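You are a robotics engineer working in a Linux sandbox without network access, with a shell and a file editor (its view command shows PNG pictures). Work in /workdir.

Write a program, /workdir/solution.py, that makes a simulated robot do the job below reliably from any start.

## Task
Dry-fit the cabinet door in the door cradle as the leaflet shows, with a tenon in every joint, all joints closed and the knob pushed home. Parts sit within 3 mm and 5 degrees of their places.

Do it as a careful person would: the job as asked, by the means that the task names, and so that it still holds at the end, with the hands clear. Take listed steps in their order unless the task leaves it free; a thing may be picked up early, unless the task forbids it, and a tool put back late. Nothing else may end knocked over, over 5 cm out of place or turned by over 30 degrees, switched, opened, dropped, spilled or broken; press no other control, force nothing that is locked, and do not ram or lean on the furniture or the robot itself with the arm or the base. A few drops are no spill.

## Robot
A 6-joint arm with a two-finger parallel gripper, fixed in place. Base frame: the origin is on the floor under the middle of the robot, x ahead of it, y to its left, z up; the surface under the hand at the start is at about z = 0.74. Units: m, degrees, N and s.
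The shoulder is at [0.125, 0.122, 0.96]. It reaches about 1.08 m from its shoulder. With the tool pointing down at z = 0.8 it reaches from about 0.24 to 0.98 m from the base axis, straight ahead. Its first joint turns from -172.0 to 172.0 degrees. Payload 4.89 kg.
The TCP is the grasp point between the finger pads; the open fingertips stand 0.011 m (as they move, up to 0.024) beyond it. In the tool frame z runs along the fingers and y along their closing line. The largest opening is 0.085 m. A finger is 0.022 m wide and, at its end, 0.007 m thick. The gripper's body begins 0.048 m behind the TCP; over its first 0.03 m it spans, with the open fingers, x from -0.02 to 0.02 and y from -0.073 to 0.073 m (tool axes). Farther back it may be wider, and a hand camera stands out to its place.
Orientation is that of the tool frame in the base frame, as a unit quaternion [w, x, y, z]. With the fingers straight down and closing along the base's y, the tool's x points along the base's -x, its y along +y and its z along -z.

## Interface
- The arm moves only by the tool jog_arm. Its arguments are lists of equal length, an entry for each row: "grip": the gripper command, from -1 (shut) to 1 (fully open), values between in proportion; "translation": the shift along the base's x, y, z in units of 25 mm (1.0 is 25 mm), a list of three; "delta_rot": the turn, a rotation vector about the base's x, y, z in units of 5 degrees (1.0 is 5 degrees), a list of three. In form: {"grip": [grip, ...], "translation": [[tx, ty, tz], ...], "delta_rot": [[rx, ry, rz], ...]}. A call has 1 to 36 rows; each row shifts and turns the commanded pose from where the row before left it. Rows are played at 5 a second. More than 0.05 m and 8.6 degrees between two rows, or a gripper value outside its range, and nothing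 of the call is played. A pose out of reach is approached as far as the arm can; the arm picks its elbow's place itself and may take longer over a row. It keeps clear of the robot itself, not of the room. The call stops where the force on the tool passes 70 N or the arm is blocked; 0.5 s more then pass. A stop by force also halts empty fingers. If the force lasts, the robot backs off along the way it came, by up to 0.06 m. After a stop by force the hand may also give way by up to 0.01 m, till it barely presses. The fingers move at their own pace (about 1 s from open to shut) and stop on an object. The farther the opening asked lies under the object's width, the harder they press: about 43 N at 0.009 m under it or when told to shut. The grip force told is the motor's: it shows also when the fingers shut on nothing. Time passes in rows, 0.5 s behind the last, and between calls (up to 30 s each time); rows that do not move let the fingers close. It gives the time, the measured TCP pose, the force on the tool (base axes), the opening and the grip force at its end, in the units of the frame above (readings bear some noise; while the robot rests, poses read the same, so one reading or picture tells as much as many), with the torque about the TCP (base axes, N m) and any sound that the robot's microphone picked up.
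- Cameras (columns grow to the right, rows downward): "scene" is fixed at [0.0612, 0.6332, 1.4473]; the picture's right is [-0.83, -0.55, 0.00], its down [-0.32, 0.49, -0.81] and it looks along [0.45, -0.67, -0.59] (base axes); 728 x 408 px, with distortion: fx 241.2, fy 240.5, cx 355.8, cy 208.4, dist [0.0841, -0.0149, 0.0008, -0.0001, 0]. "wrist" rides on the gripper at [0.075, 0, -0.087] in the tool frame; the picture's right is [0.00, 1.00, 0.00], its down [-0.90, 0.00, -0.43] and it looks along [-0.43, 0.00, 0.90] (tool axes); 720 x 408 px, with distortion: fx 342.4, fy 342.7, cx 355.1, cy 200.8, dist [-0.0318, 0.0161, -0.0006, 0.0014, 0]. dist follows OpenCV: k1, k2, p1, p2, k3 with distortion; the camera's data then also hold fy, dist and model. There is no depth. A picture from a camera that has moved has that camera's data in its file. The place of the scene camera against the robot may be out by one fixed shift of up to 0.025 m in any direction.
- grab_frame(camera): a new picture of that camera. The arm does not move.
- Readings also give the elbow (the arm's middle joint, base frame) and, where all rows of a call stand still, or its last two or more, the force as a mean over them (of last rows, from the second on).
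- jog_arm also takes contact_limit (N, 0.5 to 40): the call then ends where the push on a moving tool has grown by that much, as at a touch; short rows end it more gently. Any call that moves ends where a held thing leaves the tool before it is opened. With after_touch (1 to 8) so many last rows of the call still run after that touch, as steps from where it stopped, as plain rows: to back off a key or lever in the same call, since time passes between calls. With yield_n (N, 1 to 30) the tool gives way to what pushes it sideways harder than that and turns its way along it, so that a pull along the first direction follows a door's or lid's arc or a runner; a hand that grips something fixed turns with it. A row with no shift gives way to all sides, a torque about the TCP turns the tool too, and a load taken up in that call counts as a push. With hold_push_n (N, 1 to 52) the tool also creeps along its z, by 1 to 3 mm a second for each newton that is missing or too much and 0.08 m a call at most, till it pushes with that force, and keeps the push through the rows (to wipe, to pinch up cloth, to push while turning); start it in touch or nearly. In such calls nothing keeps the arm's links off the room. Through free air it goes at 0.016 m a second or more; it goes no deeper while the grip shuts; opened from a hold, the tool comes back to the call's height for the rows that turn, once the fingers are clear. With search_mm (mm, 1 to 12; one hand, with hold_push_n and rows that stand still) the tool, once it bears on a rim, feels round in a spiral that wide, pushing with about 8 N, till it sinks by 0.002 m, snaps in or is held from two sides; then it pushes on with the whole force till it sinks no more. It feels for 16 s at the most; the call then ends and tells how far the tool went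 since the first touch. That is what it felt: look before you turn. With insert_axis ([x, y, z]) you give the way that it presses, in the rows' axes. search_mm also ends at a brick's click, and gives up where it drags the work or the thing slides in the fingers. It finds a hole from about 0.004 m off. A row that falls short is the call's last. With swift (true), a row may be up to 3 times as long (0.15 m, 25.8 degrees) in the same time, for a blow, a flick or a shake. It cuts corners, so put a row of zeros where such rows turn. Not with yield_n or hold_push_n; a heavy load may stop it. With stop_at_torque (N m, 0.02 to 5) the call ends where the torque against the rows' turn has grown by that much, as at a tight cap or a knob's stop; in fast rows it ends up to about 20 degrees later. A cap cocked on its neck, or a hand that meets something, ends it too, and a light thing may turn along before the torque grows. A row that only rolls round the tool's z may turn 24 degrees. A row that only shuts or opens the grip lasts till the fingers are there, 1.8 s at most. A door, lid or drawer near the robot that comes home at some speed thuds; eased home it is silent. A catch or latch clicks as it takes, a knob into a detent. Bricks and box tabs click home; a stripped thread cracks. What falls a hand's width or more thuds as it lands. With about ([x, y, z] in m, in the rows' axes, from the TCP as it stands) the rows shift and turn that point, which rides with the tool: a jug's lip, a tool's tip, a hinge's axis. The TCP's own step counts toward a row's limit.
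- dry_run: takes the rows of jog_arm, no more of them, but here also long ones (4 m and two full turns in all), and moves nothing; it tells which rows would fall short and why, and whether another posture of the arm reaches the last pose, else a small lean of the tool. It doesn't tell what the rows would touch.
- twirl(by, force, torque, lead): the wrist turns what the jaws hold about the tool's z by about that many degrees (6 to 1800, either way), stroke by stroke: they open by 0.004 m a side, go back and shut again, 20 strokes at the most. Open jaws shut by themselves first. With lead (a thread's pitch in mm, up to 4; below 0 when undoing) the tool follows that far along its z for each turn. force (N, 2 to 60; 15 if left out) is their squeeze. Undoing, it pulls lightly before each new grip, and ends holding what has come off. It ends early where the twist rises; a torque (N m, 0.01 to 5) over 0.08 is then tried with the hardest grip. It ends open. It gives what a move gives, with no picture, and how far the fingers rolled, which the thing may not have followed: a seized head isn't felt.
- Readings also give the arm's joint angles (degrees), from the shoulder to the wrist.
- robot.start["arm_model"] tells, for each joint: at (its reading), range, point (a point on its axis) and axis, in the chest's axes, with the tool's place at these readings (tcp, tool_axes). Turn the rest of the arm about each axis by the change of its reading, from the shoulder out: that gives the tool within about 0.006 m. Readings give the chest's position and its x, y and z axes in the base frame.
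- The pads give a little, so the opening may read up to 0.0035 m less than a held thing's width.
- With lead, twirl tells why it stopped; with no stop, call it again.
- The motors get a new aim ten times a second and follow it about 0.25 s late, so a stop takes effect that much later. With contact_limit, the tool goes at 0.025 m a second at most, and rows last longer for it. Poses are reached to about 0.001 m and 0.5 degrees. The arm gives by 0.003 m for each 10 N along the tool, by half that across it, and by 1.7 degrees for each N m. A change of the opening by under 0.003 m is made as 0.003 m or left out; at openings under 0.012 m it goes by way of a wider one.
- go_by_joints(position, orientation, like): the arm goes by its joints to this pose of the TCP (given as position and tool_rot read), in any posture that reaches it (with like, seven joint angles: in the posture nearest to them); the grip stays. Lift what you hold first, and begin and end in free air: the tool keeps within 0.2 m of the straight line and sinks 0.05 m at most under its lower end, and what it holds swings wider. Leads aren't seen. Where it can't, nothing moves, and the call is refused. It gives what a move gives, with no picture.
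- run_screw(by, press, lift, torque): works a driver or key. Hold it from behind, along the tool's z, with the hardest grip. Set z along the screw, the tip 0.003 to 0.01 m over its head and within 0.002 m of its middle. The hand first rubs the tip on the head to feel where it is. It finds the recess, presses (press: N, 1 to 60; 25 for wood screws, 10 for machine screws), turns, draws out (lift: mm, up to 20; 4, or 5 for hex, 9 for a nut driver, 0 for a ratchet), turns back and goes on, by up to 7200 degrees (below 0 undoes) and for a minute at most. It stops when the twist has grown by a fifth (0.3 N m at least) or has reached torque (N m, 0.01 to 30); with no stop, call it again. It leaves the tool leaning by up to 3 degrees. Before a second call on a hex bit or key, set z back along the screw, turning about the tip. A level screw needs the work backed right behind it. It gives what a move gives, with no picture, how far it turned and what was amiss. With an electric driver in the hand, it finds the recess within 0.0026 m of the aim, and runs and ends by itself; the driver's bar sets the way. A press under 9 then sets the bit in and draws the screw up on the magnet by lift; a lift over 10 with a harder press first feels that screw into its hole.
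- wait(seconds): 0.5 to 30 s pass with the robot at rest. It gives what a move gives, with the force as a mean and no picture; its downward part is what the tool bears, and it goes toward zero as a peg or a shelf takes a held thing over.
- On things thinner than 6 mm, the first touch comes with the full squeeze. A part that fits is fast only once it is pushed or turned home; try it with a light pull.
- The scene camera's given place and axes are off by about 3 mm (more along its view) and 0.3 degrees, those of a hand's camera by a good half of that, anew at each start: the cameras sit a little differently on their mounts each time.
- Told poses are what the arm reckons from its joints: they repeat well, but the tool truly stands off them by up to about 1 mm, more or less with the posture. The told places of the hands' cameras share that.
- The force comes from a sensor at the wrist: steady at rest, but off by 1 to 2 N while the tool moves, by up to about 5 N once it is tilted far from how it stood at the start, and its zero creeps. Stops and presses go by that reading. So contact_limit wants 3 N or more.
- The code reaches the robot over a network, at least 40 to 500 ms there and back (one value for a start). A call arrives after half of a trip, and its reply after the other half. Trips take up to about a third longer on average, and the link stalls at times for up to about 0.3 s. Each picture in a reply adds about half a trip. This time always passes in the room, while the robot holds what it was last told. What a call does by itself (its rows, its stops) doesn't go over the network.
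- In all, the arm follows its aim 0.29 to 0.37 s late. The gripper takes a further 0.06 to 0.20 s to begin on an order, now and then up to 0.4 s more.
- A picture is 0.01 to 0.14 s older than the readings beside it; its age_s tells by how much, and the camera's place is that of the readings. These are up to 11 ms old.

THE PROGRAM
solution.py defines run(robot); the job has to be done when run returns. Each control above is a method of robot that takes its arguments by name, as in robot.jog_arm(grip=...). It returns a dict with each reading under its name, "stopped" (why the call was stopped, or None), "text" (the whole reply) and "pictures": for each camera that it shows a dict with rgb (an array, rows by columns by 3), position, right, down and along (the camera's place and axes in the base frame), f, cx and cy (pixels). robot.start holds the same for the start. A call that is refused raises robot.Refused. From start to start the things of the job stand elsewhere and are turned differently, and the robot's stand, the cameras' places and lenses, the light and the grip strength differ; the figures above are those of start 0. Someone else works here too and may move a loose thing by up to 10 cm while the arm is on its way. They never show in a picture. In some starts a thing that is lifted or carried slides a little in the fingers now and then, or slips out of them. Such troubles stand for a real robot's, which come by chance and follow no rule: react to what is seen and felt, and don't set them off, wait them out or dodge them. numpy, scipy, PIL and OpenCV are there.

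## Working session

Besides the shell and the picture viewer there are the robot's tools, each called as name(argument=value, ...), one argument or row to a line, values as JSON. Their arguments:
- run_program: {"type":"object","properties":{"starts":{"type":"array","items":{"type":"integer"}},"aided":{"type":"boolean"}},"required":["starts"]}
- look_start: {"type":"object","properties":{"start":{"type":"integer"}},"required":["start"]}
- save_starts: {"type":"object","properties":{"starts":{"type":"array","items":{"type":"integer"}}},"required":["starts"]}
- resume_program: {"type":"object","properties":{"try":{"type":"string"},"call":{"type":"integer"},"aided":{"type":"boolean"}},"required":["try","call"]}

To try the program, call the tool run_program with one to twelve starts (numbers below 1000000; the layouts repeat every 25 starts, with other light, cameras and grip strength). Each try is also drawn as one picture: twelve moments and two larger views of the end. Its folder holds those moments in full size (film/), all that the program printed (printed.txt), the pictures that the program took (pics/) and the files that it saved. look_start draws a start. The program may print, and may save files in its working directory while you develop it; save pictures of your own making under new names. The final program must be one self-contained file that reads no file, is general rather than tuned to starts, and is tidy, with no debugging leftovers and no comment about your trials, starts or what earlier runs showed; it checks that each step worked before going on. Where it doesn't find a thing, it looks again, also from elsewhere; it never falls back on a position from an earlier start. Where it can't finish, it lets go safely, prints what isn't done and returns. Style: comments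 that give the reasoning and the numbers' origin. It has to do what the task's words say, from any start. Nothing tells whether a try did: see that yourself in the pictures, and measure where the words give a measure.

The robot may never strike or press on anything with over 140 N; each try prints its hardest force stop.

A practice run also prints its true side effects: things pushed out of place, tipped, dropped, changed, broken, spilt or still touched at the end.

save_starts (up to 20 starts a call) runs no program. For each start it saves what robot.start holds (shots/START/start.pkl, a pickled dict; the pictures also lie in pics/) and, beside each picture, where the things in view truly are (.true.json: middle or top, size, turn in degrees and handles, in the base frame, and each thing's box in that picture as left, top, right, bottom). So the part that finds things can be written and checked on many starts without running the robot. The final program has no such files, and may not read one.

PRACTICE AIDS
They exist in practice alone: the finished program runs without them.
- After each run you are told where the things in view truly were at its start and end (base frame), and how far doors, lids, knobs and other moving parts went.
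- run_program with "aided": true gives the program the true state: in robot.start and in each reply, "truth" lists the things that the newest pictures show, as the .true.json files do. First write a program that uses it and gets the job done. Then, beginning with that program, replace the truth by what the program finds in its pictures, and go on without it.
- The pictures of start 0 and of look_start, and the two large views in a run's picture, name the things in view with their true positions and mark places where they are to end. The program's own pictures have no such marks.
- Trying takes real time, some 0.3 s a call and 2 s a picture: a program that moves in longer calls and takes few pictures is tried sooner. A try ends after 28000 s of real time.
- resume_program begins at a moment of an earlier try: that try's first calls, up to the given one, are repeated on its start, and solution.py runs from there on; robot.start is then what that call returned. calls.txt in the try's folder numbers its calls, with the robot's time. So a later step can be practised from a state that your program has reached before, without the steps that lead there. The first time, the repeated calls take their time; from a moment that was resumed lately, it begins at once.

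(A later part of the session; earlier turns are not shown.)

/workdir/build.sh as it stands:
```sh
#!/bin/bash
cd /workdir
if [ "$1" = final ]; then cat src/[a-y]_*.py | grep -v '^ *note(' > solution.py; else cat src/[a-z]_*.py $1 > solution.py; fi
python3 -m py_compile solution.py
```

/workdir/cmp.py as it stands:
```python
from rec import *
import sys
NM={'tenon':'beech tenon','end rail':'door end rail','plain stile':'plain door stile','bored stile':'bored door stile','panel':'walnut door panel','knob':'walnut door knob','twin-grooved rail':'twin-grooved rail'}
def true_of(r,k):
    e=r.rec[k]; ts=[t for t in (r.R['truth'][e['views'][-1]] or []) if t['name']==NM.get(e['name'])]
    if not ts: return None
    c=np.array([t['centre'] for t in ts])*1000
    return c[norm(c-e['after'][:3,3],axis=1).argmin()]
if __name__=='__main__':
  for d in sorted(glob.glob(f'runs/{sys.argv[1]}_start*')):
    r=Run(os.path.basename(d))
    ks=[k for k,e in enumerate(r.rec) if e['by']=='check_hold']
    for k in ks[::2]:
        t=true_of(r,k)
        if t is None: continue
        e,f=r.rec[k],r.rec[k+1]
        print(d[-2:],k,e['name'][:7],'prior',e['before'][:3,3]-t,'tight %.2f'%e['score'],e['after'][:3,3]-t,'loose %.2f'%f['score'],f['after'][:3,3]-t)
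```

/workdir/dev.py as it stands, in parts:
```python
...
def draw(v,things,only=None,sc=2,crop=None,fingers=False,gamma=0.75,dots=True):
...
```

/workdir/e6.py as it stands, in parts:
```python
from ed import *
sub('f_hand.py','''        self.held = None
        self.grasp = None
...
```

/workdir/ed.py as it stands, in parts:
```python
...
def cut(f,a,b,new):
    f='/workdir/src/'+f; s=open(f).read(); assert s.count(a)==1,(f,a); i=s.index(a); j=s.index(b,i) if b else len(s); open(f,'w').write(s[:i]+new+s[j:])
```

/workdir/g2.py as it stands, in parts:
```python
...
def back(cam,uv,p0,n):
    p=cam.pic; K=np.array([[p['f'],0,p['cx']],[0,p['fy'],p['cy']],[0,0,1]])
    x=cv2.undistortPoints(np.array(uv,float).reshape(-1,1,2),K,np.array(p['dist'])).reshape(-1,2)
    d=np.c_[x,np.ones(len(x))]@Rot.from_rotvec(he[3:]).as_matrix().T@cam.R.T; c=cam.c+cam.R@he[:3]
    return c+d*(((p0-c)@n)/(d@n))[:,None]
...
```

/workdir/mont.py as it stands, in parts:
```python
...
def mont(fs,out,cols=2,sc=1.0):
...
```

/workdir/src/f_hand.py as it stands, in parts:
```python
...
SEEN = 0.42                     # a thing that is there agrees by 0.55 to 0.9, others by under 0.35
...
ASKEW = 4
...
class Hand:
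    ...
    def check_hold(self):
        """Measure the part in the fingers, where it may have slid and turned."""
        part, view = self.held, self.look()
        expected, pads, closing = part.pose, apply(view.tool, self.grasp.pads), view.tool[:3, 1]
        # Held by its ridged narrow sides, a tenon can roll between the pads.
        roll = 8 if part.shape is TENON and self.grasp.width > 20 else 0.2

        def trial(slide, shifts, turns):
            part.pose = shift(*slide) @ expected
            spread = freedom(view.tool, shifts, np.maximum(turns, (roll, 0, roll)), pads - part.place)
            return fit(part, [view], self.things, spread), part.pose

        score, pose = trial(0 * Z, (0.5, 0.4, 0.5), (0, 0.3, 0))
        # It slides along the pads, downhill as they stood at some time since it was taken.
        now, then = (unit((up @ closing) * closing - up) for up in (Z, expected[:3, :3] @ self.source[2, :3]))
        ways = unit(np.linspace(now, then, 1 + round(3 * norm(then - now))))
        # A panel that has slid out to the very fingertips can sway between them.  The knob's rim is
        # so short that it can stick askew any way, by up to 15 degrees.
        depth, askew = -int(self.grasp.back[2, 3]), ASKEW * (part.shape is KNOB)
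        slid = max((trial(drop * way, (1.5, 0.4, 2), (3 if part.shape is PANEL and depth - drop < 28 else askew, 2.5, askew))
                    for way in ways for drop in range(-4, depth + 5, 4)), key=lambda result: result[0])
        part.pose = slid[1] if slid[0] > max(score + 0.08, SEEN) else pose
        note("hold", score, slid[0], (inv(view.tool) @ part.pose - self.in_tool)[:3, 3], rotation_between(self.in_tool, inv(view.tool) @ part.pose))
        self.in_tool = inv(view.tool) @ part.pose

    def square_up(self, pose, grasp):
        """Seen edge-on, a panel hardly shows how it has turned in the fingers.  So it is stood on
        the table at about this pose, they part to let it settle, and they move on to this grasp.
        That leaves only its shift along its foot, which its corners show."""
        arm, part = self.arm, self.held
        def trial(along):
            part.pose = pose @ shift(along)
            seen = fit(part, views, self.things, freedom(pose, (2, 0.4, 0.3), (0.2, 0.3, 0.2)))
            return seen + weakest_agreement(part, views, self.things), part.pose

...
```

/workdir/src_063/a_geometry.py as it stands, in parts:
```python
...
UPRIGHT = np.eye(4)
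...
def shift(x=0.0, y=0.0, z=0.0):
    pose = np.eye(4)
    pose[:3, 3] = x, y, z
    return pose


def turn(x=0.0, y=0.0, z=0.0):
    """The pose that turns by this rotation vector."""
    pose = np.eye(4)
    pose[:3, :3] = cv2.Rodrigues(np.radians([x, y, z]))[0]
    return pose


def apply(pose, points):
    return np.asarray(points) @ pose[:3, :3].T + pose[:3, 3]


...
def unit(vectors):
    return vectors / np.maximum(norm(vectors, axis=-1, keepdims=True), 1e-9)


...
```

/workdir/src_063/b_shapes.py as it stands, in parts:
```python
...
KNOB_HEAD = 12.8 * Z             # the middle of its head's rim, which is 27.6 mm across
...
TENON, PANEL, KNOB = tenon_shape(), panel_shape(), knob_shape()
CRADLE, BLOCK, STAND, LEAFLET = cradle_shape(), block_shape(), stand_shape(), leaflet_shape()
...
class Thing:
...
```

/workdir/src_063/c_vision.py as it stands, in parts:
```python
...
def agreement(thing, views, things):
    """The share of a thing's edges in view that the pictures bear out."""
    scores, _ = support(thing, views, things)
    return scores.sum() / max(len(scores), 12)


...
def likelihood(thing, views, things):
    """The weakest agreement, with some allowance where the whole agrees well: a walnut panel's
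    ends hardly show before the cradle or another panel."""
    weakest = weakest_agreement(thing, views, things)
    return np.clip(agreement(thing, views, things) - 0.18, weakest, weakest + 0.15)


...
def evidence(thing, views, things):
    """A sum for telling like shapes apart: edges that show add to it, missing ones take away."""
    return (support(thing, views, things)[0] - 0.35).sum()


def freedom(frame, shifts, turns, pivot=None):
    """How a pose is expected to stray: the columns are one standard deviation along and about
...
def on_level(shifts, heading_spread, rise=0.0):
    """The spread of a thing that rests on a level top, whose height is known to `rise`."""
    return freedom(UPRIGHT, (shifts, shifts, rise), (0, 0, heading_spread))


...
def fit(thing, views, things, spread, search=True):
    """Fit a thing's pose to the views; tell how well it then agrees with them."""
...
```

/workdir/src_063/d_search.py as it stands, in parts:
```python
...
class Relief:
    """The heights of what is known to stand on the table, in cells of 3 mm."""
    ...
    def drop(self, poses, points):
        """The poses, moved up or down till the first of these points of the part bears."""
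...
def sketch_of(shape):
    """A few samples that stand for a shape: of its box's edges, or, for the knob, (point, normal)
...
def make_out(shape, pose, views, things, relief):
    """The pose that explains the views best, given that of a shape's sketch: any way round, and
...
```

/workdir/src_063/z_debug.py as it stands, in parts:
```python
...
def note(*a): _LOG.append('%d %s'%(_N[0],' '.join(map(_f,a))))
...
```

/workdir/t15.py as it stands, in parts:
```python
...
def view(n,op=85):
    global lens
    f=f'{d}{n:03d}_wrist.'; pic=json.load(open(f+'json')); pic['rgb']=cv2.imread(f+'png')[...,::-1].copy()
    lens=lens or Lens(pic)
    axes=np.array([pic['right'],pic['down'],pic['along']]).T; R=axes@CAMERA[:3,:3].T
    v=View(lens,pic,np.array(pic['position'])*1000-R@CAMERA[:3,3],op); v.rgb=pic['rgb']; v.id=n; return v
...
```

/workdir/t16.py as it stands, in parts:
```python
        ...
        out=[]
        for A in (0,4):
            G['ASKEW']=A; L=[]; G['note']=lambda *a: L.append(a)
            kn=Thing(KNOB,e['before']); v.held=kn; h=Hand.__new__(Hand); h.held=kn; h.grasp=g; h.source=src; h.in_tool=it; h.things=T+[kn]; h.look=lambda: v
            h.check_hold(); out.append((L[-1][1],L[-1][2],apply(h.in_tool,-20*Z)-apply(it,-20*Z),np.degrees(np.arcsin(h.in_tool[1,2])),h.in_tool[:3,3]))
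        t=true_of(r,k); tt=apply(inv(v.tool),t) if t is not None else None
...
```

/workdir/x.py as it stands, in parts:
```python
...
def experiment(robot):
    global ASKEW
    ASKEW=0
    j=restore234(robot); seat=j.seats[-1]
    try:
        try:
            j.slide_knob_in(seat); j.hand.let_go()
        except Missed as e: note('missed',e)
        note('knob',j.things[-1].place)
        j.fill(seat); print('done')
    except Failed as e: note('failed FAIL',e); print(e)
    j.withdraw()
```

```bash
cd /workdir; cut -c1-170 runs/064_start234/log.txt | head -90; wc -l t16.txt; cut -c1-230 t16.txt | head -70
```

```text
897 hold 0.40 0.43 [-1.14 1.20 -0.69] [-0.08 -0.02 0.07]
909 peg [-0.49 2.58 0.18] rocked 2.24 depth 0.34 [0.50 -0.00 -0.44] 0.91
912 peg [-0.49 2.38 0.08] rocked 2.03 depth 0.35 [0.08 -0.00 0.00] 0.92
915 peg [-0.39 3.98 -0.12] rocked 3.77 depth 0.21 [-0.51 -0.00 0.56] 0.92
918 peg [0.41 4.18 -0.12] rocked 4.06 depth 0.11 [0.17 -0.00 0.58] 0.93
921 peg [0.41 4.38 0.98] rocked 4.19 depth 0.19 [0.08 -0.00 0.24] 0.91
924 peg [-0.59 3.38 0.68] rocked 2.95 depth 0.43 [-0.06 -0.00 -0.10] 0.91
927 peg [-1.79 4.08 0.38] rocked 3.57 depth 0.51 [0.54 -0.00 0.23] 0.91
930 peg [-1.39 4.38 1.28] rocked 4.02 depth 0.36 [0.88 -0.00 0.39] 0.92
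933 peg [-1.39 3.98 0.28] rocked 3.39 depth 0.59 [-0.36 -0.00 0.52] 0.92
936 peg [-2.49 4.48 -0.02] rocked 3.73 depth 0.75 [0.15 -0.00 0.37] 0.92
939 peg [-2.99 3.98 -0.32] rocked 2.95 depth 1.03 [-0.11 -0.00 0.29] 0.92
942 peg [-2.39 3.98 -0.52] rocked 2.69 depth 1.29 [0.08 -0.00 0.10] 0.92
945 peg [-1.79 3.88 -0.52] rocked 2.68 depth 1.19 [-0.08 -0.00 -0.09] 0.93
948 peg [-2.59 4.18 -0.62] rocked 2.27 depth 1.91 [1.05 -0.00 -0.09] 0.93
951 peg [-2.49 4.28 -0.92] rocked 1.42 depth 2.85 [0.04 -0.00 0.06] 0.95
954 peg [-1.99 5.88 -1.02] rocked 1.32 depth 4.56 [-0.25 -0.00 -0.40] 0.94
957 peg [-1.99 8.08 -1.02] rocked 3.26 depth 4.82 [-0.20 -0.00 0.46] 0.95
960 peg [-2.79 7.58 -1.02] rocked 2.81 depth 4.77 [1.14 -0.00 0.51] 0.95
963 peg [-2.59 7.68 -1.12] rocked 2.85 depth 4.83 [-0.02 -0.00 0.22] 0.95
966 peg [-2.19 7.58 -0.72] rocked 2.63 depth 4.95 [-0.16 -0.00 -0.67] 0.94
969 peg [-2.09 7.88 -0.92] rocked 2.98 depth 4.89 [-0.75 -0.00 -0.66] 0.94
972 peg [-2.59 7.48 -0.92] rocked 2.67 depth 4.81 [0.33 -0.00 -0.34] 0.95
975 peg [-2.59 6.98 -1.32] rocked 2.18 depth 4.80 [0.67 -0.00 2.40] 0.95
978 peg [-2.49 7.68 -1.12] rocked 2.81 depth 4.87 [0.10 -0.00 1.53] 0.95
981 peg [-2.29 7.78 -0.42] rocked 2.67 depth 5.11 [0.45 -0.00 -1.16] 0.95
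984 peg [-2.39 7.58 -0.62] rocked 2.66 depth 4.92 [0.45 -0.00 -1.02] 0.95
987 peg [-2.39 7.58 -0.82] rocked 2.79 depth 4.79 [0.68 -0.00 -1.16] 0.94
990 peg [-2.09 7.38 -1.42] rocked 2.57 depth 4.81 [0.20 -0.00 1.57] 0.94
993 peg [-2.09 7.68 -1.22] rocked 2.81 depth 4.87 [-0.00 -0.00 0.29] 0.94
996 peg [-2.09 7.58 -1.22] rocked 2.66 depth 4.92 [0.14 -0.00 -0.19] 0.94
999 peg [-2.19 7.98 -1.32] rocked 3.02 depth 4.95 [0.08 -0.00 0.21] 0.94
1002 peg [-1.39 7.68 -1.02] rocked 2.75 depth 4.93 [0.04 -0.00 0.19] 0.94
1005 peg [-1.29 8.18 -0.12] rocked 2.90 depth 5.28 [-0.00 -0.00 -1.53] 0.95
1008 peg [-1.49 8.18 -0.62] rocked 3.13 depth 5.05 [-0.14 -0.00 -1.36] 0.94
1011 peg [-1.39 8.18 -1.02] rocked 3.30 depth 4.88 [-0.31 -0.00 -0.40] 0.93
1014 peg [-1.49 7.98 -1.12] rocked 3.13 depth 4.85 [0.03 -0.00 -0.31] 0.93
1017 peg [-2.39 7.48 -1.12] rocked 2.67 depth 4.81 [1.88 -0.00 0.17] 0.94
1020 peg [-2.29 7.58 -1.12] rocked 2.76 depth 4.82 [0.78 -0.00 0.51] 0.94
1023 peg [-1.39 7.98 -1.12] rocked 3.09 depth 4.89 [-0.43 -0.00 0.24] 0.94
1026 peg [-1.49 7.88 -1.12] rocked 2.96 depth 4.92 [0.45 -0.00 0.86] 0.94
1029 peg [-1.59 7.68 -1.12] rocked 2.78 depth 4.90 [0.23 -0.00 0.06] 0.93
1032 peg [-1.49 7.88 -0.82] rocked 2.85 depth 5.03 [0.65 -0.00 -0.23] 0.94
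1035 peg [-1.39 8.08 -1.02] rocked 3.11 depth 4.97 [-0.45 -0.00 0.00] 0.93
1038 peg [-1.19 7.88 -1.12] rocked 2.93 depth 4.94 [-0.94 -0.00 -0.42] 0.94
1041 peg [-2.09 8.18 -1.12] rocked 3.28 depth 4.90 [1.17 -0.00 0.69] 0.95
1044 peg [-1.69 8.18 -0.32] rocked 3.07 depth 5.11 [0.35 -0.00 -1.54] 0.96
1047 peg [-1.19 7.78 -1.12] rocked 2.90 depth 4.88 [0.27 -0.00 0.24] 0.93
1050 peg [-2.09 7.98 -1.22] rocked 3.13 depth 4.85 [1.30 -0.00 0.30] 0.94
1053 peg [-2.09 7.98 -1.22] rocked 3.13 depth 4.85 [0.52 -0.00 0.34] 0.95
1056 peg out -0.43 0.91 [0.07 -2.24 -1.42]
1059 peg out -0.32 0.92 [-0.45 -0.90 -0.57]
1062 peg out -0.15 0.93 [-0.24 -1.41 -0.46]
1065 peg out -0.30 0.92 [0.14 -1.50 -0.53]
1068 peg out -0.00 0.93 [0.07 -1.42 -1.12]
1071 peg out -0.16 0.93 [-0.25 -1.00 -0.67]
1074 peg out -0.10 0.92 [-0.36 -1.17 -1.08]
1077 peg out -0.19 0.91 [-0.37 -1.97 -0.30]
1077 missed the knob does not go in
1077 knob [657.28 1.38 936.71]
1081 STOP stopped in row 5: the held thing left the tool; the commanded pose is now the measured one
1081 TEXT heard: thud
1081 fell knob [822.90 -92.74 890.83]
1098 holder [0.19 0.22 0.22 0.19 0.17] [692.96 -1.25 938.20]
1098 holder [] False
1098 hunt 0.75
1098 guess [849.42 -46.45 762.45] [0.00 -0.06 -1.00]
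1115 hunt 0.66
1115 make_out [15.96 -28.22 -28.87 -46.60 -53.11 -19.26 -19.38 -13.53 -20.21 -15.67 -38.79 -23.27 -19.03 -32.97 0.44]
1115 found knob [848.59 -47.59 755.83] [-0.24 0.00 -0.97] 0.37
1152 hunt 1.06
1152 guess [992.95 145.37 1022.33] [-0.93 0.35 -0.05]
1167 hunt 0.10
1167 make_out [-52.03 -40.59 -33.78 -27.39 -35.14 -48.51 -16.65 -30.69 -33.18 -36.84 -41.00 -48.01 -58.19 -49.95 -49.51]
1167 found knob [994.54 158.56 1009.29] [-0.95 0.00 0.31] 0.28
1167 hunt 1.07
1167 guess [990.98 154.06 1020.71] [0.18 -0.97 -0.15]
1182 hunt 0.10
1182 make_out [-44.13 -66.87 -54.91 -60.88 -61.26 -49.82 -57.77 -35.03 -35.98 -60.08 -68.15 -82.86 -88.92 -80.26 -65.70]
1182 found knob [1007.66 173.29 1003.40] [-0.95 0.00 0.31] 0.16
1220 hunt 1.08
1220 guess [314.12 -493.02 750.66] [-0.00 -0.91 0.41]
1241 hunt 0.15
1241 make_out [-82.18 -91.38 -128.09 -132.15 -115.74 -110.01 -115.90 -113.58 -109.96 -117.73 -118.61 -126.82 -129.15 -131.33 -105.36]
1241 found knob [362.15 -511.71 767.74] [-0.36 0.00 0.93] 0.10
1241 hunt 1.07
1241 guess [316.11 -486.82 752.81] [-0.00 -0.91 0.41]
1262 hunt 0.16
1262 make_out [-104.99 -85.86 -132.11 -134.59 -118.79 -112.28 -112.78 -105.95 -103.48 -118.22 -112.54 -121.50 -126.44 -124.74 -92.55]
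1262 found knob [368.22 -509.96 760.13] [0.00 0.00 1.00] 0.12
98 t16.txt
060_start44 1266 0.70 0.71 tip [0.28 0.29 0.05] sway -0.0 err [-0.37 -0.3  -0.82] | 0.70 0.72 tip [0.28 0.29 0.05] sway -0.0 err [-0.37 -0.3  -0.82]
060_start112 1654 0.35 0.45 tip [-12.6    1.67  12.26] sway -0.2 err [-10.86   0.14  12.72] | 0.35 0.75 tip [-2.56  4.21 -0.21] sway -7.1 err [-0.29  0.28  0.06]
060_start112 1865 0.73 0.74 tip [0.02 0.37 0.07] sway -0.1 err [ 0.14  0.28 -0.93] | 0.73 0.76 tip [0.02 0.37 0.07] sway -0.1 err [ 0.14  0.28 -0.93]
060_start111 1350 0.73 0.76 tip [ 0.51  0.05 -0.43] sway 0.0 err [ 0.78  0.17 -0.82] | 0.73 0.76 tip [ 0.51  0.05 -0.43] sway 0.0 err [ 0.78  0.17 -0.82]
060_start109 1294 0.68 0.70 tip [ 0.7  -0.35  0.26] sway 0.1 err [ 0.34 -0.2  -0.62] | 0.68 0.72 tip [ 0.7  -0.35  0.26] sway 0.1 err [ 0.34 -0.2  -0.62]
060_start107 1368 0.77 0.78 tip [-0.05  0.27 -0.05] sway -0.1 err [ 0.58  0.12 -1.06] | 0.77 0.78 tip [-0.05  0.27 -0.05] sway -0.1 err [ 0.58  0.12 -1.06]
055_start106 908 0.79 0.80 tip [ 0.24  0.81 -0.24] sway -0.0 err [0.3  0.51 0.09] | 0.79 0.81 tip [ 0.24  0.81 -0.24] sway -0.0 err [0.3  0.51 0.09]
055_start104 1116 0.81 0.81 tip [ 0.2  -0.3  -0.64] sway -0.0 err [ 1.18 -0.26 -0.45] | 0.81 0.81 tip [ 0.2  -0.3  -0.64] sway -0.0 err [ 1.18 -0.26 -0.45]
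055_start102 1531 0.59 0.66 tip [0.15 0.15 0.18] sway 0.0 err [-0.21 -0.78 -0.45] | 0.59 0.71 tip [-1.72 -0.63  2.84] sway 1.0 err [-1.86 -1.21  2.08]
054_start86 913 0.70 0.76 tip [-0.4   0.27  0.46] sway 0.1 err [-0.25 -0.13 -1.06] | 0.70 0.77 tip [-0.4   0.27  0.46] sway 0.1 err [-0.25 -0.13 -1.06]
054_start85 900 0.79 0.79 tip [ 0.03  0.01 -0.32] sway 0.0 err [ 0.43  0.65 -0.58] | 0.79 0.79 tip [ 0.03  0.01 -0.32] sway 0.0 err [ 0.43  0.65 -0.58]
054_start84 907 0.81 0.82 tip [ 0.04  0.17 -0.5 ] sway -0.1 err [ 0.13  0.23 -0.94] | 0.81 0.83 tip [ 0.04  0.17 -0.5 ] sway -0.1 err [ 0.13  0.23 -0.94]
054_start101 1309 0.80 0.81 tip [-0.18  0.36 -0.15] sway -0.1 err [-0.05  0.56 -0.67] | 0.80 0.82 tip [-0.18  0.36 -0.15] sway -0.1 err [-0.05  0.56 -0.67]
054_start100 962 0.75 0.76 tip [0.35 0.01 0.03] sway 0.0 err [ 0.42  0.13 -1.14] | 0.75 0.76 tip [0.35 0.01 0.03] sway 0.0 err [ 0.42  0.13 -1.14]
052_start83 944 0.68 0.74 tip [ 0.11  0.26 -1.02] sway 0.0 err [-0.25 -0.09 -1.25] | 0.68 0.74 tip [ 0.11  0.26 -1.02] sway 0.0 err [-0.25 -0.09 -1.25]
052_start82 1289 0.72 0.74 tip [-0.11  0.07  0.57] sway 0.1 err [-0.2  -0.38 -0.45] | 0.72 0.74 tip [-0.11  0.07  0.57] sway 0.1 err [-0.2  -0.38 -0.45]
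052_start82 1448 0.70 0.71 tip [ 0.03  0.09 -0.02] sway 0.1 err [-0.05 -0.15 -0.14] | 0.70 0.71 tip [ 0.03  0.09 -0.02] sway 0.1 err [-0.05 -0.15 -0.14]
052_start82 1654 0.72 0.73 tip [-0.03  0.53  0.29] sway -0.1 err [-0.37  0.82 -0.64] | 0.72 0.73 tip [-0.03  0.53  0.29] sway -0.1 err [-0.37  0.82 -0.64]
052_start81 933 0.78 0.82 tip [ 0.15  0.14 -1.  ] sway -0.1 err [-0.18  0.35  0.15] | 0.78 0.83 tip [ 0.15  0.14 -1.  ] sway -0.1 err [-0.18  0.35  0.15]
052_start79 899 0.67 0.70 tip [ 0.44 -0.05 -0.7 ] sway 0.1 err [ 0.11  0.85 -1.2 ] | 0.67 0.75 tip [ 0.44 -0.05 -0.7 ] sway 0.1 err [ 0.11  0.85 -1.2 ]
048_start78 1012 0.73 0.76 tip [ 0.28  0.15 -0.46] sway 0.0 err [-0.64  0.09 -1.4 ] | 0.73 0.76 tip [ 0.28  0.15 -0.46] sway 0.0 err [-0.64  0.09 -1.4 ]
048_start78 1212 0.75 0.78 tip [ 0.17  0.16 -0.66] sway -0.0 err [-0.48  0.51 -1.27] | 0.75 0.77 tip [ 0.17  0.16 -0.66] sway -0.0 err [-0.48  0.51 -1.27]
048_start78 1414 0.61 0.75 tip [ 1.8   0.21 -3.75] sway -0.0 err [ 1.15 -0.13 -4.52] | 0.61 0.75 tip [ 1.62  0.25 -3.49] sway -0.2 err [ 0.98 -0.14 -4.26]
048_start78 1713 0.66 0.74 tip [ 1.3   0.44 -1.53] sway -0.2 err [ 0.94  0.43 -3.84] | 0.66 0.78 tip [ 1.23  0.75 -1.39] sway -1.1 err [ 0.86  0.43 -3.69]
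048_start78 1910 0.74 0.77 tip [ 0.02  0.26 -0.63] sway -0.1 err [-0.21 -0.51 -1.3 ] | 0.74 0.77 tip [ 0.02  0.26 -0.63] sway -0.1 err [-0.21 -0.51 -1.3 ]
048_start78 2112 0.74 0.77 tip [ 0.06  0.21 -0.54] sway -0.1 err [ 0.02  0.13 -1.98] | 0.74 0.77 tip [ 0.06  0.21 -0.54] sway -0.1 err [ 0.02  0.13 -1.98]
048_start78 2309 0.60 0.64 tip [0.14 0.62 0.94] sway -0.1 err [ 0.19 -0.12 -0.79] | 0.60 0.72 tip [ 0.82  1.2  -1.84] sway -2.0 err [ 1.21 -0.18 -3.75]
048_start78 2512 0.67 0.75 tip [ 0.48  0.35 -0.97] sway -0.2 err [ 0.16  0.64 -1.92] | 0.67 0.79 tip [ 1.47  0.64 -2.58] sway -0.9 err [ 1.16  0.69 -3.54]
048_start78 2709 0.65 0.74 tip [ 1.72  0.42 -2.84] sway -0.2 err [ 0.22  0.47 -2.79] | 0.65 0.75 tip [ 1.55  0.72 -2.53] sway -1.0 err [-0.02  0.46 -2.43]
048_start78 2910 0.62 0.69 tip [ 0.26  0.47 -0.71] sway -0.2 err [-0.32 -0.61 -1.92] | 0.62 0.79 tip [ 1.38  1.07 -2.31] sway -1.8 err [ 0.85 -0.58 -3.55]
043_start53 1014 0.76 0.79 tip [ 0.33  0.01 -0.81] sway -0.0 err [ 1.16  0.17 -1.05] | 0.76 0.81 tip [ 0.33  0.01 -0.81] sway -0.0 err [ 1.16  0.17 -1.05]
043_start51 1237 0.74 0.76 tip [ 0.04 -0.12 -0.83] sway 0.0 err [-0.32  0.05 -0.2 ] | 0.74 0.76 tip [ 0.04 -0.12 -0.83] sway 0.0 err [-0.32  0.05 -0.2 ]
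042_start60 1023 0.82 0.82 tip [ 0.08  0.41 -0.01] sway -0.2 err [-0.64  1.14 -1.14] | 0.82 0.84 tip [ 0.08  0.41 -0.01] sway -0.2 err [-0.64  1.14 -1.14]
042_start57 1371 0.92 0.96 tip [-0.34  0.13  0.42] sway 0.0 err [ 0.13 -0.41  0.28] | 0.92 0.96 tip [-0.34  0.13  0.42] sway 0.0 err [ 0.13 -0.41  0.28]
042_start57 1458 0.77 0.81 tip [0.04 0.13 0.44] sway -0.0 err [-0.27 -0.18 -0.37] | 0.77 0.82 tip [0.04 0.13 0.44] sway -0.0 err [-0.27 -0.18 -0.37]
042_start57 1614 0.71 0.74 tip [-0.14  0.07  0.27] sway -0.1 err [-0.18  0.45 -0.59] | 0.71 0.77 tip [-0.14  0.07  0.27] sway -0.1 err [-0.18  0.45 -0.59]
042_start57 1663 0.76 0.78 tip [ 0.55  0.18 -0.59] sway 0.1 err [ 0.15 -0.67 -0.65] | 0.76 0.79 tip [ 0.55  0.18 -0.59] sway 0.1 err [ 0.15 -0.67 -0.65]
042_start36 1037 0.61 0.66 tip [-0.21 -0.86 -0.31] sway 0.1 err [ 0.22 -0.08 -2.39] | 0.61 0.79 tip [ 0.49 -1.81 -1.33] sway 4.0 err [ 1.15  0.33 -3.48]
042_start29 992 0.75 0.80 tip [ 0.24  0.04 -0.66] sway 0.1 err [ 0.81 -0.06 -1.53] | 0.75 0.81 tip [ 0.24  0.04 -0.66] sway 0.1 err [ 0.81 -0.06 -1.53]
040_start32 212 0.89 0.92 tip [-0.07  0.08  0.62] sway -0.0 err [-0.36  0.66  0.13] | 0.89 0.93 tip [-0.07  0.08  0.62] sway -0.0 err [-0.36  0.66  0.13]
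040_start32 291 0.71 0.73 tip [-0.15  0.36  0.31] sway -0.0 err [-0.13 -0.19 -0.33] | 0.71 0.73 tip [-0.15  0.36  0.31] sway -0.0 err [-0.13 -0.19 -0.33]
040_start32 295 0.70 0.71 tip [-0.12  0.05  0.16] sway -0.0 err [-0.14  0.19 -0.58] | 0.70 0.71 tip [-0.12  0.05  0.16] sway -0.0 err [-0.14  0.19 -0.58]
039_start36 182 0.76 0.76 tip [-0.15 -0.15  0.12] sway 0.1 err [ 0.82 -0.22 -1.51] | 0.76 0.77 tip [-0.15 -0.15  0.12] sway 0.1 err [ 0.82 -0.22 -1.51]
039_start36 340 0.90 0.90 tip [ 0.17  0.04 -0.12] sway 0.0 err [ 0.56  0.05 -0.87] | 0.90 0.90 tip [ 0.17  0.04 -0.12] sway 0.0 err [ 0.56  0.05 -0.87]
039_start36 419 0.75 0.76 tip [-0.2   0.21 -0.59] sway -0.2 err [-0.79 -0.59 -0.97] | 0.75 0.76 tip [-0.2   0.21 -0.59] sway -0.2 err [-0.79 -0.59 -0.97]
039_start36 423 0.65 0.68 tip [ 0.22 -0.67  0.68] sway 0.1 err [ 0.21 -0.71 -0.79] | 0.65 0.78 tip [ 0.04 -1.21  0.86] sway 2.3 err [ 0.14 -0.47 -0.7 ]
039_start36 517 0.77 0.77 tip [-0.09  0.1   0.11] sway 0.0 err [-0.17 -0.1  -0.65] | 0.77 0.78 tip [-0.09  0.1   0.11] sway 0.0 err [-0.17 -0.1  -0.65]
039_start29 179 0.85 0.88 tip [0.16 0.31 0.82] sway 0.0 err [-0.09 -0.11  0.68] | 0.85 0.92 tip [0.16 0.31 0.82] sway 0.0 err [-0.09 -0.11  0.68]
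039_start29 278 0.78 0.80 tip [-0.15 -0.04 -0.08] sway 0.1 err [ 0.38 -0.09 -0.4 ] | 0.78 0.82 tip [-0.15 -0.04 -0.08] sway 0.1 err [ 0.38 -0.09 -0.4 ]
039_start29 282 0.75 0.75 tip [ 0.01  0.38 -0.04] sway 0.0 err [-0.2   0.43 -0.74] | 0.75 0.76 tip [ 0.01  0.38 -0.04] sway 0.0 err [-0.2   0.43 -0.74]
039_start29 368 0.76 0.81 tip [-0.12  0.24 -0.07] sway -0.0 err [-0.12  0.06 -1.21] | 0.76 0.80 tip [-0.12  0.24 -0.07] sway -0.0 err [-0.12  0.06 -1.21]
039_start29 372 0.77 0.78 tip [-0.07  0.04  0.1 ] sway -0.0 err [ 0.02  0.14 -0.36] | 0.77 0.78 tip [-0.07  0.04  0.1 ] sway -0.0 err [ 0.02  0.14 -0.36]
039_start27 229 0.74 0.75 tip [ 0.27  0.33 -0.04] sway -0.0 err [ 1.17  0.79 -0.59] | 0.74 0.76 tip [ 0.27  0.33 -0.04] sway -0.0 err [ 1.17  0.79 -0.59]
034_start58 909 0.69 0.74 tip [-0.36  0.48 -0.65] sway -0.2 err [ 0.14  0.14 -0.76] | 0.69 0.76 tip [-0.36  0.48 -0.65] sway -0.2 err [ 0.14  0.14 -0.76]
034_start58 963 0.69 0.73 tip [ 0.25  0.06 -0.21] sway -0.3 err [ 0.78  0.03 -0.81] | 0.69 0.74 tip [ 0.25  0.06 -0.21] sway -0.3 err [ 0.78  0.03 -0.81]
034_start58 1052 0.71 0.71 tip [ 0.25  0.07 -0.14] sway -0.4 err [ 1.24  0.02 -1.66] | 0.71 0.73 tip [ 0.25  0.07 -0.14] sway -0.4 err [ 1.24  0.02 -1.66]
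034_start58 1099 0.65 0.68 tip [ 0.07 -0.1  -0.05] sway -0.4 err [ 0.62 -0.56 -1.54] | 0.65 0.71 tip [ 0.07 -0.1  -0.05] sway -0.4 err [ 0.62 -0.56 -1.54]
034_start58 1127 0.71 0.71 tip [ 0.32  0.22 -0.02] sway -0.4 err [ 0.82  0.57 -1.93] | 0.71 0.73 tip [ 0.32  0.22 -0.02] sway -0.4 err [ 0.82  0.57 -1.93]
034_start58 1171 0.71 0.70 tip [ 0.25  0.16 -0.23] sway -0.5 err [ 0.71  0.48 -2.06] | 0.71 0.74 tip [ 0.25  0.16 -0.23] sway -0.5 err [ 0.71  0.48 -2.06]
032_start58 909 0.71 0.75 tip [-0.19  0.52 -1.06] sway -0.1 err [ 1.   -0.1  -1.76] | 0.71 0.76 tip [-0.19  0.52 -1.06] sway -0.1 err [ 1.   -0.1  -1.76]
032_start58 982 0.43 0.55 tip [ 0.3  -0.32  2.38] sway -0.1 err [-0.57 -0.04  1.54] | 0.43 0.57 tip [ 0.06 -0.67  2.72] sway 0.7 err [-0.7  -0.12  1.8 ]
032_start58 1008 0.59 0.64 tip [-0.11 -0.09 -0.68] sway -0.1 err [-0.09  0.05  0.64] | 0.59 0.64 tip [-0.11 -0.09 -0.68] sway -0.1 err [-0.09  0.05  0.64]
032_start58 1035 0.60 0.64 tip [ 0.38  0.03 -0.09] sway -0.1 err [-0.69 -0.    1.03] | 0.60 0.65 tip [ 0.38  0.03 -0.09] sway -0.1 err [-0.69 -0.    1.03]
032_start58 1079 0.57 0.59 tip [ 0.08 -0.21 -0.2 ] sway 0.0 err [-0.39 -0.07  0.4 ] | 0.57 0.62 tip [ 0.08 -0.21 -0.2 ] sway 0.0 err [-0.39 -0.07  0.4 ]
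032_start58 1132 0.62 0.63 tip [ 0.21 -0.08 -0.16] sway 0.2 err [-0.08  0.25  0.26] | 0.62 0.65 tip [ 0.21 -0.08 -0.16] sway 0.2 err [-0.08  0.25  0.26]
032_start58 1150 0.57 0.60 tip [ 0.19  0.02 -0.24] sway 0.2 err [-0.01  0.21  0.04] | 0.57 0.63 tip [ 0.19  0.02 -0.24] sway 0.2 err [-0.01  0.21  0.04]
032_start58 1258 0.48 0.53 tip [ 0.46 -0.08  0.88] sway 0.2 err [-0.13  0.06  0.2 ] | 0.48 0.53 tip [ 0.46 -0.08  0.88] sway 0.2 err [-0.13  0.06  0.2 ]
032_start58 1278 0.51 0.58 tip [-0.24  0.12 -0.63] sway 0.3 err [-0.16  0.23  0.3 ] | 0.51 0.58 tip [-0.24  0.12 -0.63] sway 0.3 err [-0.16  0.23  0.3 ]
032_start58 1296 0.53 0.59 tip [ 0.37 -0.14 -0.25] sway 0.4 err [-0.32 -0.48 -0.47] | 0.53 0.59 tip [ 0.37 -0.14 -0.25] sway 0.4 err [-0.32 -0.48 -0.47]
032_start58 1313 0.57 0.64 tip [ 0.2   0.02 -0.31] sway 0.4 err [ 0.37  0.38 -0.58] | 0.57 0.64 tip [ 0.2   0.02 -0.31] sway 0.4 err [ 0.37  0.38 -0.58]
```

```bash
cd /workdir && pkill -f t16.py; python3 - <<'E'
from ed import sub,cut
cut('f_hand.py','''        score, pose = trial(0 * Z, (0.5, 0.4, 0.5), (0, 0.3, 0))''','''        note("hold"''','''        score, pose = trial(0 * Z, (0.5, 0.4, 0.5), (0, 0.3, 0))
        # It slides along the pads, downhill as they stood at some time since it was taken.
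        now, then = (unit((up @ closing) * closing - up) for up in (Z, expected[:3, :3] @ self.source[2, :3]))
        ways = unit(np.linspace(now, then, 1 + round(3 * norm(then - now))))
        # The knob's rim is so short that it can stick askew any way, by up to 15 degrees.  A panel
        # that has slid out to the very fingertips can sway between them.
        askew, depth = ASKEW * (part.shape is KNOB), -int(self.grasp.back[2, 3])
        sway = {drop: 3 if part.shape is PANEL and depth - drop < 28 else askew for drop in range(-4, depth + 5, 4)}
        turned = [trial(0 * Z, (0.5, 0.4, 0.5), (askew, 2.5, askew))] if askew else []
        slid = max((trial(drop * way, (1.5, 0.4, 2), (sway[drop], 2.5, askew)) for way in ways for drop in sway),
                   key=lambda result: result[0])
        note("rivals", score, [t[0] for t in turned], slid[0])
        for rival in (*turned, slid):  # a freer fit always agrees a little better
            if rival[0] > max(score + 0.08, SEEN):
                score, pose = rival
        part.pose = pose
''')
E
sed -i 's/for d in sorted(glob.glob(.runs\/\*\/rec.pkl.))\[::-1\]:/for d in ["runs\/%s\/rec.pkl"%n for n in sys.argv[1:]]:/; s/for A in (0,4):/for A in (4,):/; s/out.append((L\[-1\]\[1\],L\[-1\]\[2\]/print("   ",L[-2]); out.append((L[-1][1],L[-1][2]/' t16.py
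sed -i 's/if e\[.by.\]==.take.: src=e\[.after.\]/src=e["after"] if e["by"]=="take" else src if src is not None else shift(821,-86,760)/' t16.py
(timeout 200 python3 t16.py 064_start234 060_start112 055_start102 042_start36 052_start79 039_start36 > t16a.txt 2>&1 &) ; cat > t17.py <<'E'
from hv import *
r=Run('064_start234'); H=r.R['hunts']
for k,h in enumerate(H[:3]): print(k,h['call'],h['views'],h['result'][:3,3],h['result'][:3,2])
for i in H[1]['views']+H[0]['views']: print(i,[(t['centre'],t.get('tilt')) for t in (r.R['truth'][i] or []) if 'knob' in t['name']])
h=H[1]; T=[Thing(SH[n],p) for n,p in h['things']]; V=[r.view(i) for i in h['views']]
q=make_out(KNOB,h['result'],V,T,Relief(T)); kn=Thing(KNOB,q); print(q[:3,3],q[:3,2],likelihood(kn,V,T),agreement(kn,V,T),[round(agreement(kn,[v],T),2) for v in V])
mont([draw(v,T,[kn],sc=4,crop=(kn.place,100,100)) for v in V],'pics/m1.png',3,1)
E
timeout 200 python3 t17.py
```

```text
0 1098 [58, 59, 60, 61, 62] [849.42 -46.45 762.45] [ 0.01 -0.06 -1.  ]
1 1115 [63, 64, 65, 66, 67] [848.57 -47.56 757.64] [ 0.18 -0.05 -0.98]
2 1152 [58, 59, 60, 61, 62, 63, 65, 67, 68, 69, 70, 71, 72, 73, 74, 75, 76, 77, 78, 79] [ 992.95  145.37 1022.33] [ 0.63 -0.77 -0.05]
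63 [([0.858, -0.046, 0.75], 73)]
64 [([0.858, -0.046, 0.75], 73)]
65 [([0.858, -0.046, 0.75], 73)]
66 [([0.858, -0.046, 0.75], 73)]
67 [([0.858, -0.046, 0.75], 73)]
58 [([0.858, -0.046, 0.75], 73)]
59 [([0.858, -0.046, 0.75], 73)]
60 [([0.858, -0.046, 0.75], 73)]
61 [([0.858, -0.046, 0.75], 73)]
62 [([0.858, -0.046, 0.75], 73)]
[848.59 -47.59 755.83] [ 0.23 -0.07 -0.97] 0.3720150572847149 0.4220794200232875 [np.float64(0.49), np.float64(0.36), np.float64(0.43), np.float64(0.34), np.float64(0.47)]
```

View /workdir/pics/m1.png

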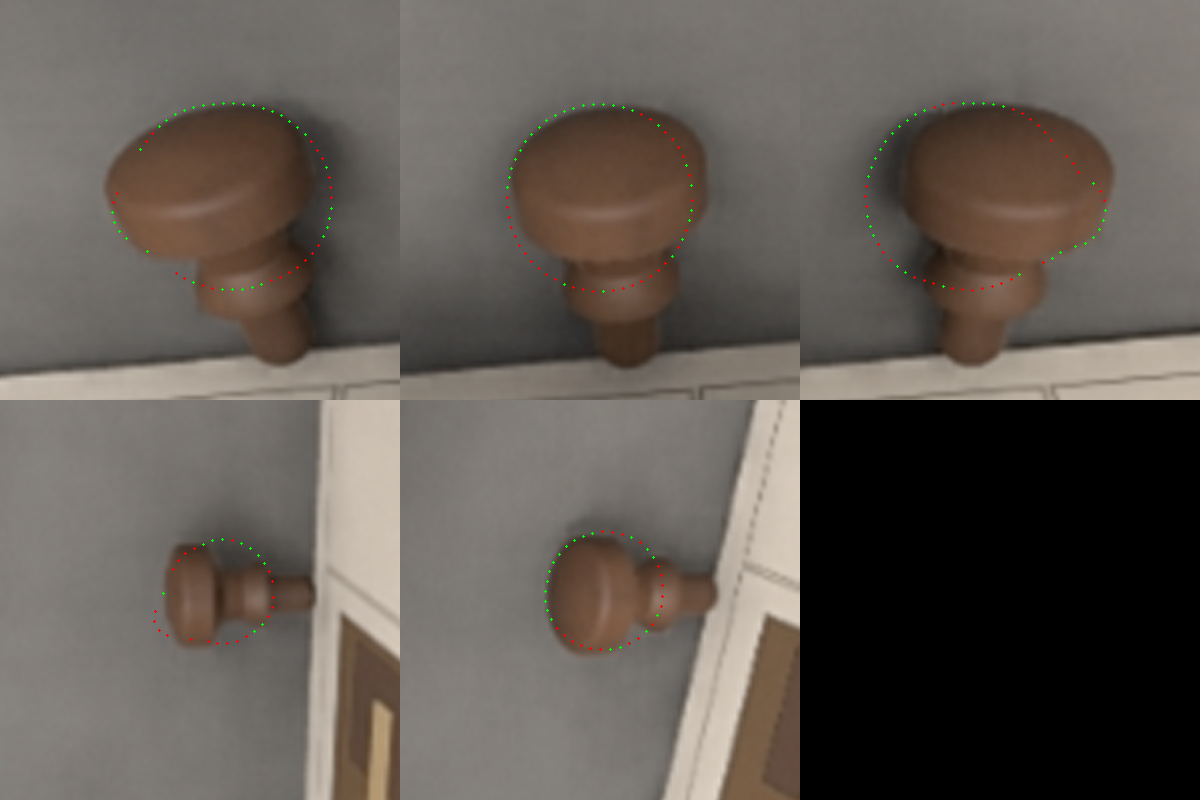

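```bash
cd /workdir && sleep 20; cut -c1-200 t16a.txt | sed 's/np.float64//g'
```

```text
    ('rivals', (0.3993982779426703), [(0.6330240576455481)], (0.6731761172352838))
064_start234 897 0.63 0.67 tip [-2.39  3.76  0.34] sway -6.6 err [-0.24 -0.58  0.25]
    ('rivals', (0.35103341110965336), [(0.726884136628869)], (0.7489369892484264))
060_start112 1654 0.73 0.75 tip [-2.71  4.31  0.18] sway -8.2 err [-0.94 -0.02  0.89]
    ('rivals', (0.7267571792402101), [(0.7502103516700374)], (0.7563129486677331))
060_start112 1865 0.73 0.76 tip [0.02 0.37 0.07] sway -0.1 err [ 0.14  0.28 -0.93]
    ('rivals', (0.5934975542379652), [(0.6654168098944029)], (0.7056519352634352))
055_start102 1531 0.71 0.71 tip [-1.72 -0.63  2.84] sway 1.0 err [-1.86 -1.21  2.08]
    ('rivals', (0.6076351072398674), [(0.7639612369379191)], (0.7899098836653817))
042_start36 1037 0.76 0.79 tip [ 0.08 -1.85 -0.62] sway 4.0 err [ 0.71  0.29 -2.77]
    ('rivals', (0.6672489067646815), [(0.7045151547957209)], (0.7461091082079608))
052_start79 899 0.67 0.75 tip [ 0.44 -0.05 -0.7 ] sway 0.1 err [ 0.11  0.85 -1.2 ]
    ('rivals', (0.7588066204927244), [(0.7680389500326632)], (0.7707116114374551))
039_start36 182 0.76 0.77 tip [-0.15 -0.15  0.12] sway 0.1 err [ 0.82 -0.22 -1.51]
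    ('rivals', (0.8986051371935831), [(0.9019538937102983)], (0.903497185626085))
039_start36 340 0.90 0.90 tip [ 0.17  0.04 -0.12] sway 0.0 err [ 0.56  0.05 -0.87]
    ('rivals', (0.745424004246095), [(0.7560259264631938)], (0.7607038379548974))
039_start36 419 0.75 0.76 tip [-0.2   0.21 -0.59] sway -0.2 err [-0.79 -0.59 -0.97]
    ('rivals', (0.6532349899209728), [(0.7759080338991984)], (0.7767303498606453))
039_start36 423 0.78 0.78 tip [ 0.08 -1.24  0.76] sway 2.3 err [ 0.2  -0.48 -0.82]
    ('rivals', (0.76614227123281), [(0.7733016691745702)], (0.7775210743298789))
039_start36 517 0.77 0.78 tip [-0.09  0.1   0.11] sway 0.0 err [-0.17 -0.1  -0.65]
```

```bash
cd /workdir && cat > t18.py <<'E'
from hv import *
r=Run('064_start234'); H=r.R['hunts']
h=H[1]; T=[Thing(SH[n],p) for n,p in h['things']]; V=[r.view(i) for i in h['views']]; rel=Relief(T)
pose=h['result']; hull=sketch_of(KNOB)
levels=[shift(*apply(pose, KNOB_HEAD)) @ turn(z=yaw) @ turn(y=72) @ shift(*-KNOB_HEAD) for yaw in (150,180,210)]
for l in rel.drop(np.array(levels),hull[:,:3]):
    for sp in ((1.5,4.3),(3,10)):
        k=Thing(KNOB,l); fit(k,V,T,freedom(UPRIGHT,(sp[0],sp[0],0.3),(0,0,sp[1]))); print(l[:3,3],sp,k.place,k.pose[:3,2],round(evidence(k,V,T),1),round(likelihood(k,V,T),2))
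k=Thing(KNOB,shift(858,-46,750)@turn(z=180)@turn(y=72)); fit(k,V,T,on_level(1,4,0.3)); print(k.place,k.pose[:3,2],evidence(k,V,T),likelihood(k,V,T))
print([ps(t.pose) for t in T if t.shape is LEAFLET])
E
timeout 100 python3 t18.py; sed -i 's/    ASKEW=0/    ASKEW=4/' x.py; python3 - <<'E'
s=open('/workdir/x.py').read()
s=s.replace("except Missed as e: note('missed',e)","except Missed as e: note('missed',e); return")
open('/workdir/x.py','w').write(s)
E
./build.sh x.py
```

```text
[861.44 -54.28 756.66] (1.5, 4.3) [862.02 -53.65 756.64] [-0.86  0.41  0.31] -11.2 0.28
[861.44 -54.28 756.66] (3, 10) [859.66 -49.88 756.67] [-0.83  0.46  0.31] -20.3 0.27
[863.07 -48.2  762.39] (1.5, 4.3) [865.31 -48.39 762.38] [-0.95 -0.    0.31] -17.7 0.28
[863.07 -48.2  762.39] (3, 10) [869.   -48.06 762.34] [-0.95  0.01  0.31] -21.3 0.24
[861.44 -42.11 757.88] (1.5, 4.3) [860.68 -43.29 757.97] [-0.85 -0.42  0.31] -12.5 0.29
[861.44 -42.11 757.88] (3, 10) [860.7  -43.71 757.97] [-0.86 -0.41  0.31] -11.8 0.29
[858.15 -46.23 749.68] [-0.95 -0.03  0.31] 147.44821464869153 0.7557224445837887
['(877.11 -26.34 740.00 yaw -88.29 tilt 0.00 0.00)']
```

resume_program(
  try="063_start234",
  call=892,
  aided=true,
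)

```text
start 234: the program ran to its end; ended at 1329 s after 39 calls; force stops 0; side effects: none; picture: runs/065_start234/film.png
truly, at the start (base frame, m): plain door stile middle [0.559, -0.024, 0.762], turned 76.0 degrees; bored door stile middle [0.469, 0.054, 0.762], turned -88.0 degrees; door end rail middle [0.604, 0.178, 0.795], turned 135.0 degrees; beech tenon middle [0.711, -0.325, 0.772], turned -75.0 degrees; beech tenon middle [0.781, -0.373, 0.772], turned -75.0 degrees; twin-grooved rail middle [0.848, 0.241, 0.795], turned 14.0 degrees; beech tenon middle [0.728, -0.387, 0.772], turned -75.0 degrees; beech tenon middle [0.817, -0.297, 0.772], turned -75.0 degrees; door end rail middle [0.559, 0.399, 0.795], turned 108.0 degrees; beech tenon middle [0.764, -0.311, 0.772], turned -75.0 degrees; beech tenon middle [0.834, -0.358, 0.772], turned -75.0 degrees; walnut door panel middle [0.71, 0.3, 0.81], turned -90.0 degrees; walnut door panel middle [0.77, 0.3, 0.81], turned -90.0 degrees; walnut door knob middle [0.821, -0.086, 0.76], turned -123.0 degrees; tenon block middle [0.744, -0.35, 0.752], turned -75.0 degrees
truly, at the end (base frame, m): plain door stile middle [0.71, 0.0, 0.774], turned 90.0 degrees; bored door stile middle [0.71, 0.0, 0.93], turned -90.0 degrees; door end rail middle [0.71, 0.126, 0.852], turned -90.0 degrees; twin-grooved rail middle [0.71, 0.0, 0.852], turned -90.0 degrees; door end rail middle [0.71, -0.126, 0.852], turned 89.0 degrees; walnut door panel middle [0.71, 0.063, 0.851], turned -90.0 degrees; walnut door panel middle [0.71, -0.063, 0.851], turned -90.0 degrees; walnut door knob middle [0.694, 0.0, 0.938], turned -97.0 degrees
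done
cpu 1 MB 107 seats 14
```

```bash
cd /workdir; cut -c1-170 runs/065_start234/log.txt | head -70
```

```text
897 rivals 0.31 [np.float64(0.6627232800666994)] 0.71
897 hold 0.66 0.71 [-1.07 1.51 -0.82] [-6.29 -0.61 4.33]
902 peg [-0.17 2.31 -0.33] rocked -0.61 depth 2.92 [-0.81 -0.00 0.32] 0.91
905 peg [-0.27 6.11 -0.53] rocked -0.90 depth 7.01 [0.25 -0.00 -0.29] 0.90
908 peg [-0.07 11.31 -0.53] rocked -0.34 depth 11.65 [0.10 -0.00 -0.56] 0.94
911 knob [692.36 0.11 937.71]
922 pinch 45.60 [-0.54 0.74 1.20]
930 check 0.78 [0.21 -1.20 1.12] [0.62 -0.40 0.01]
```

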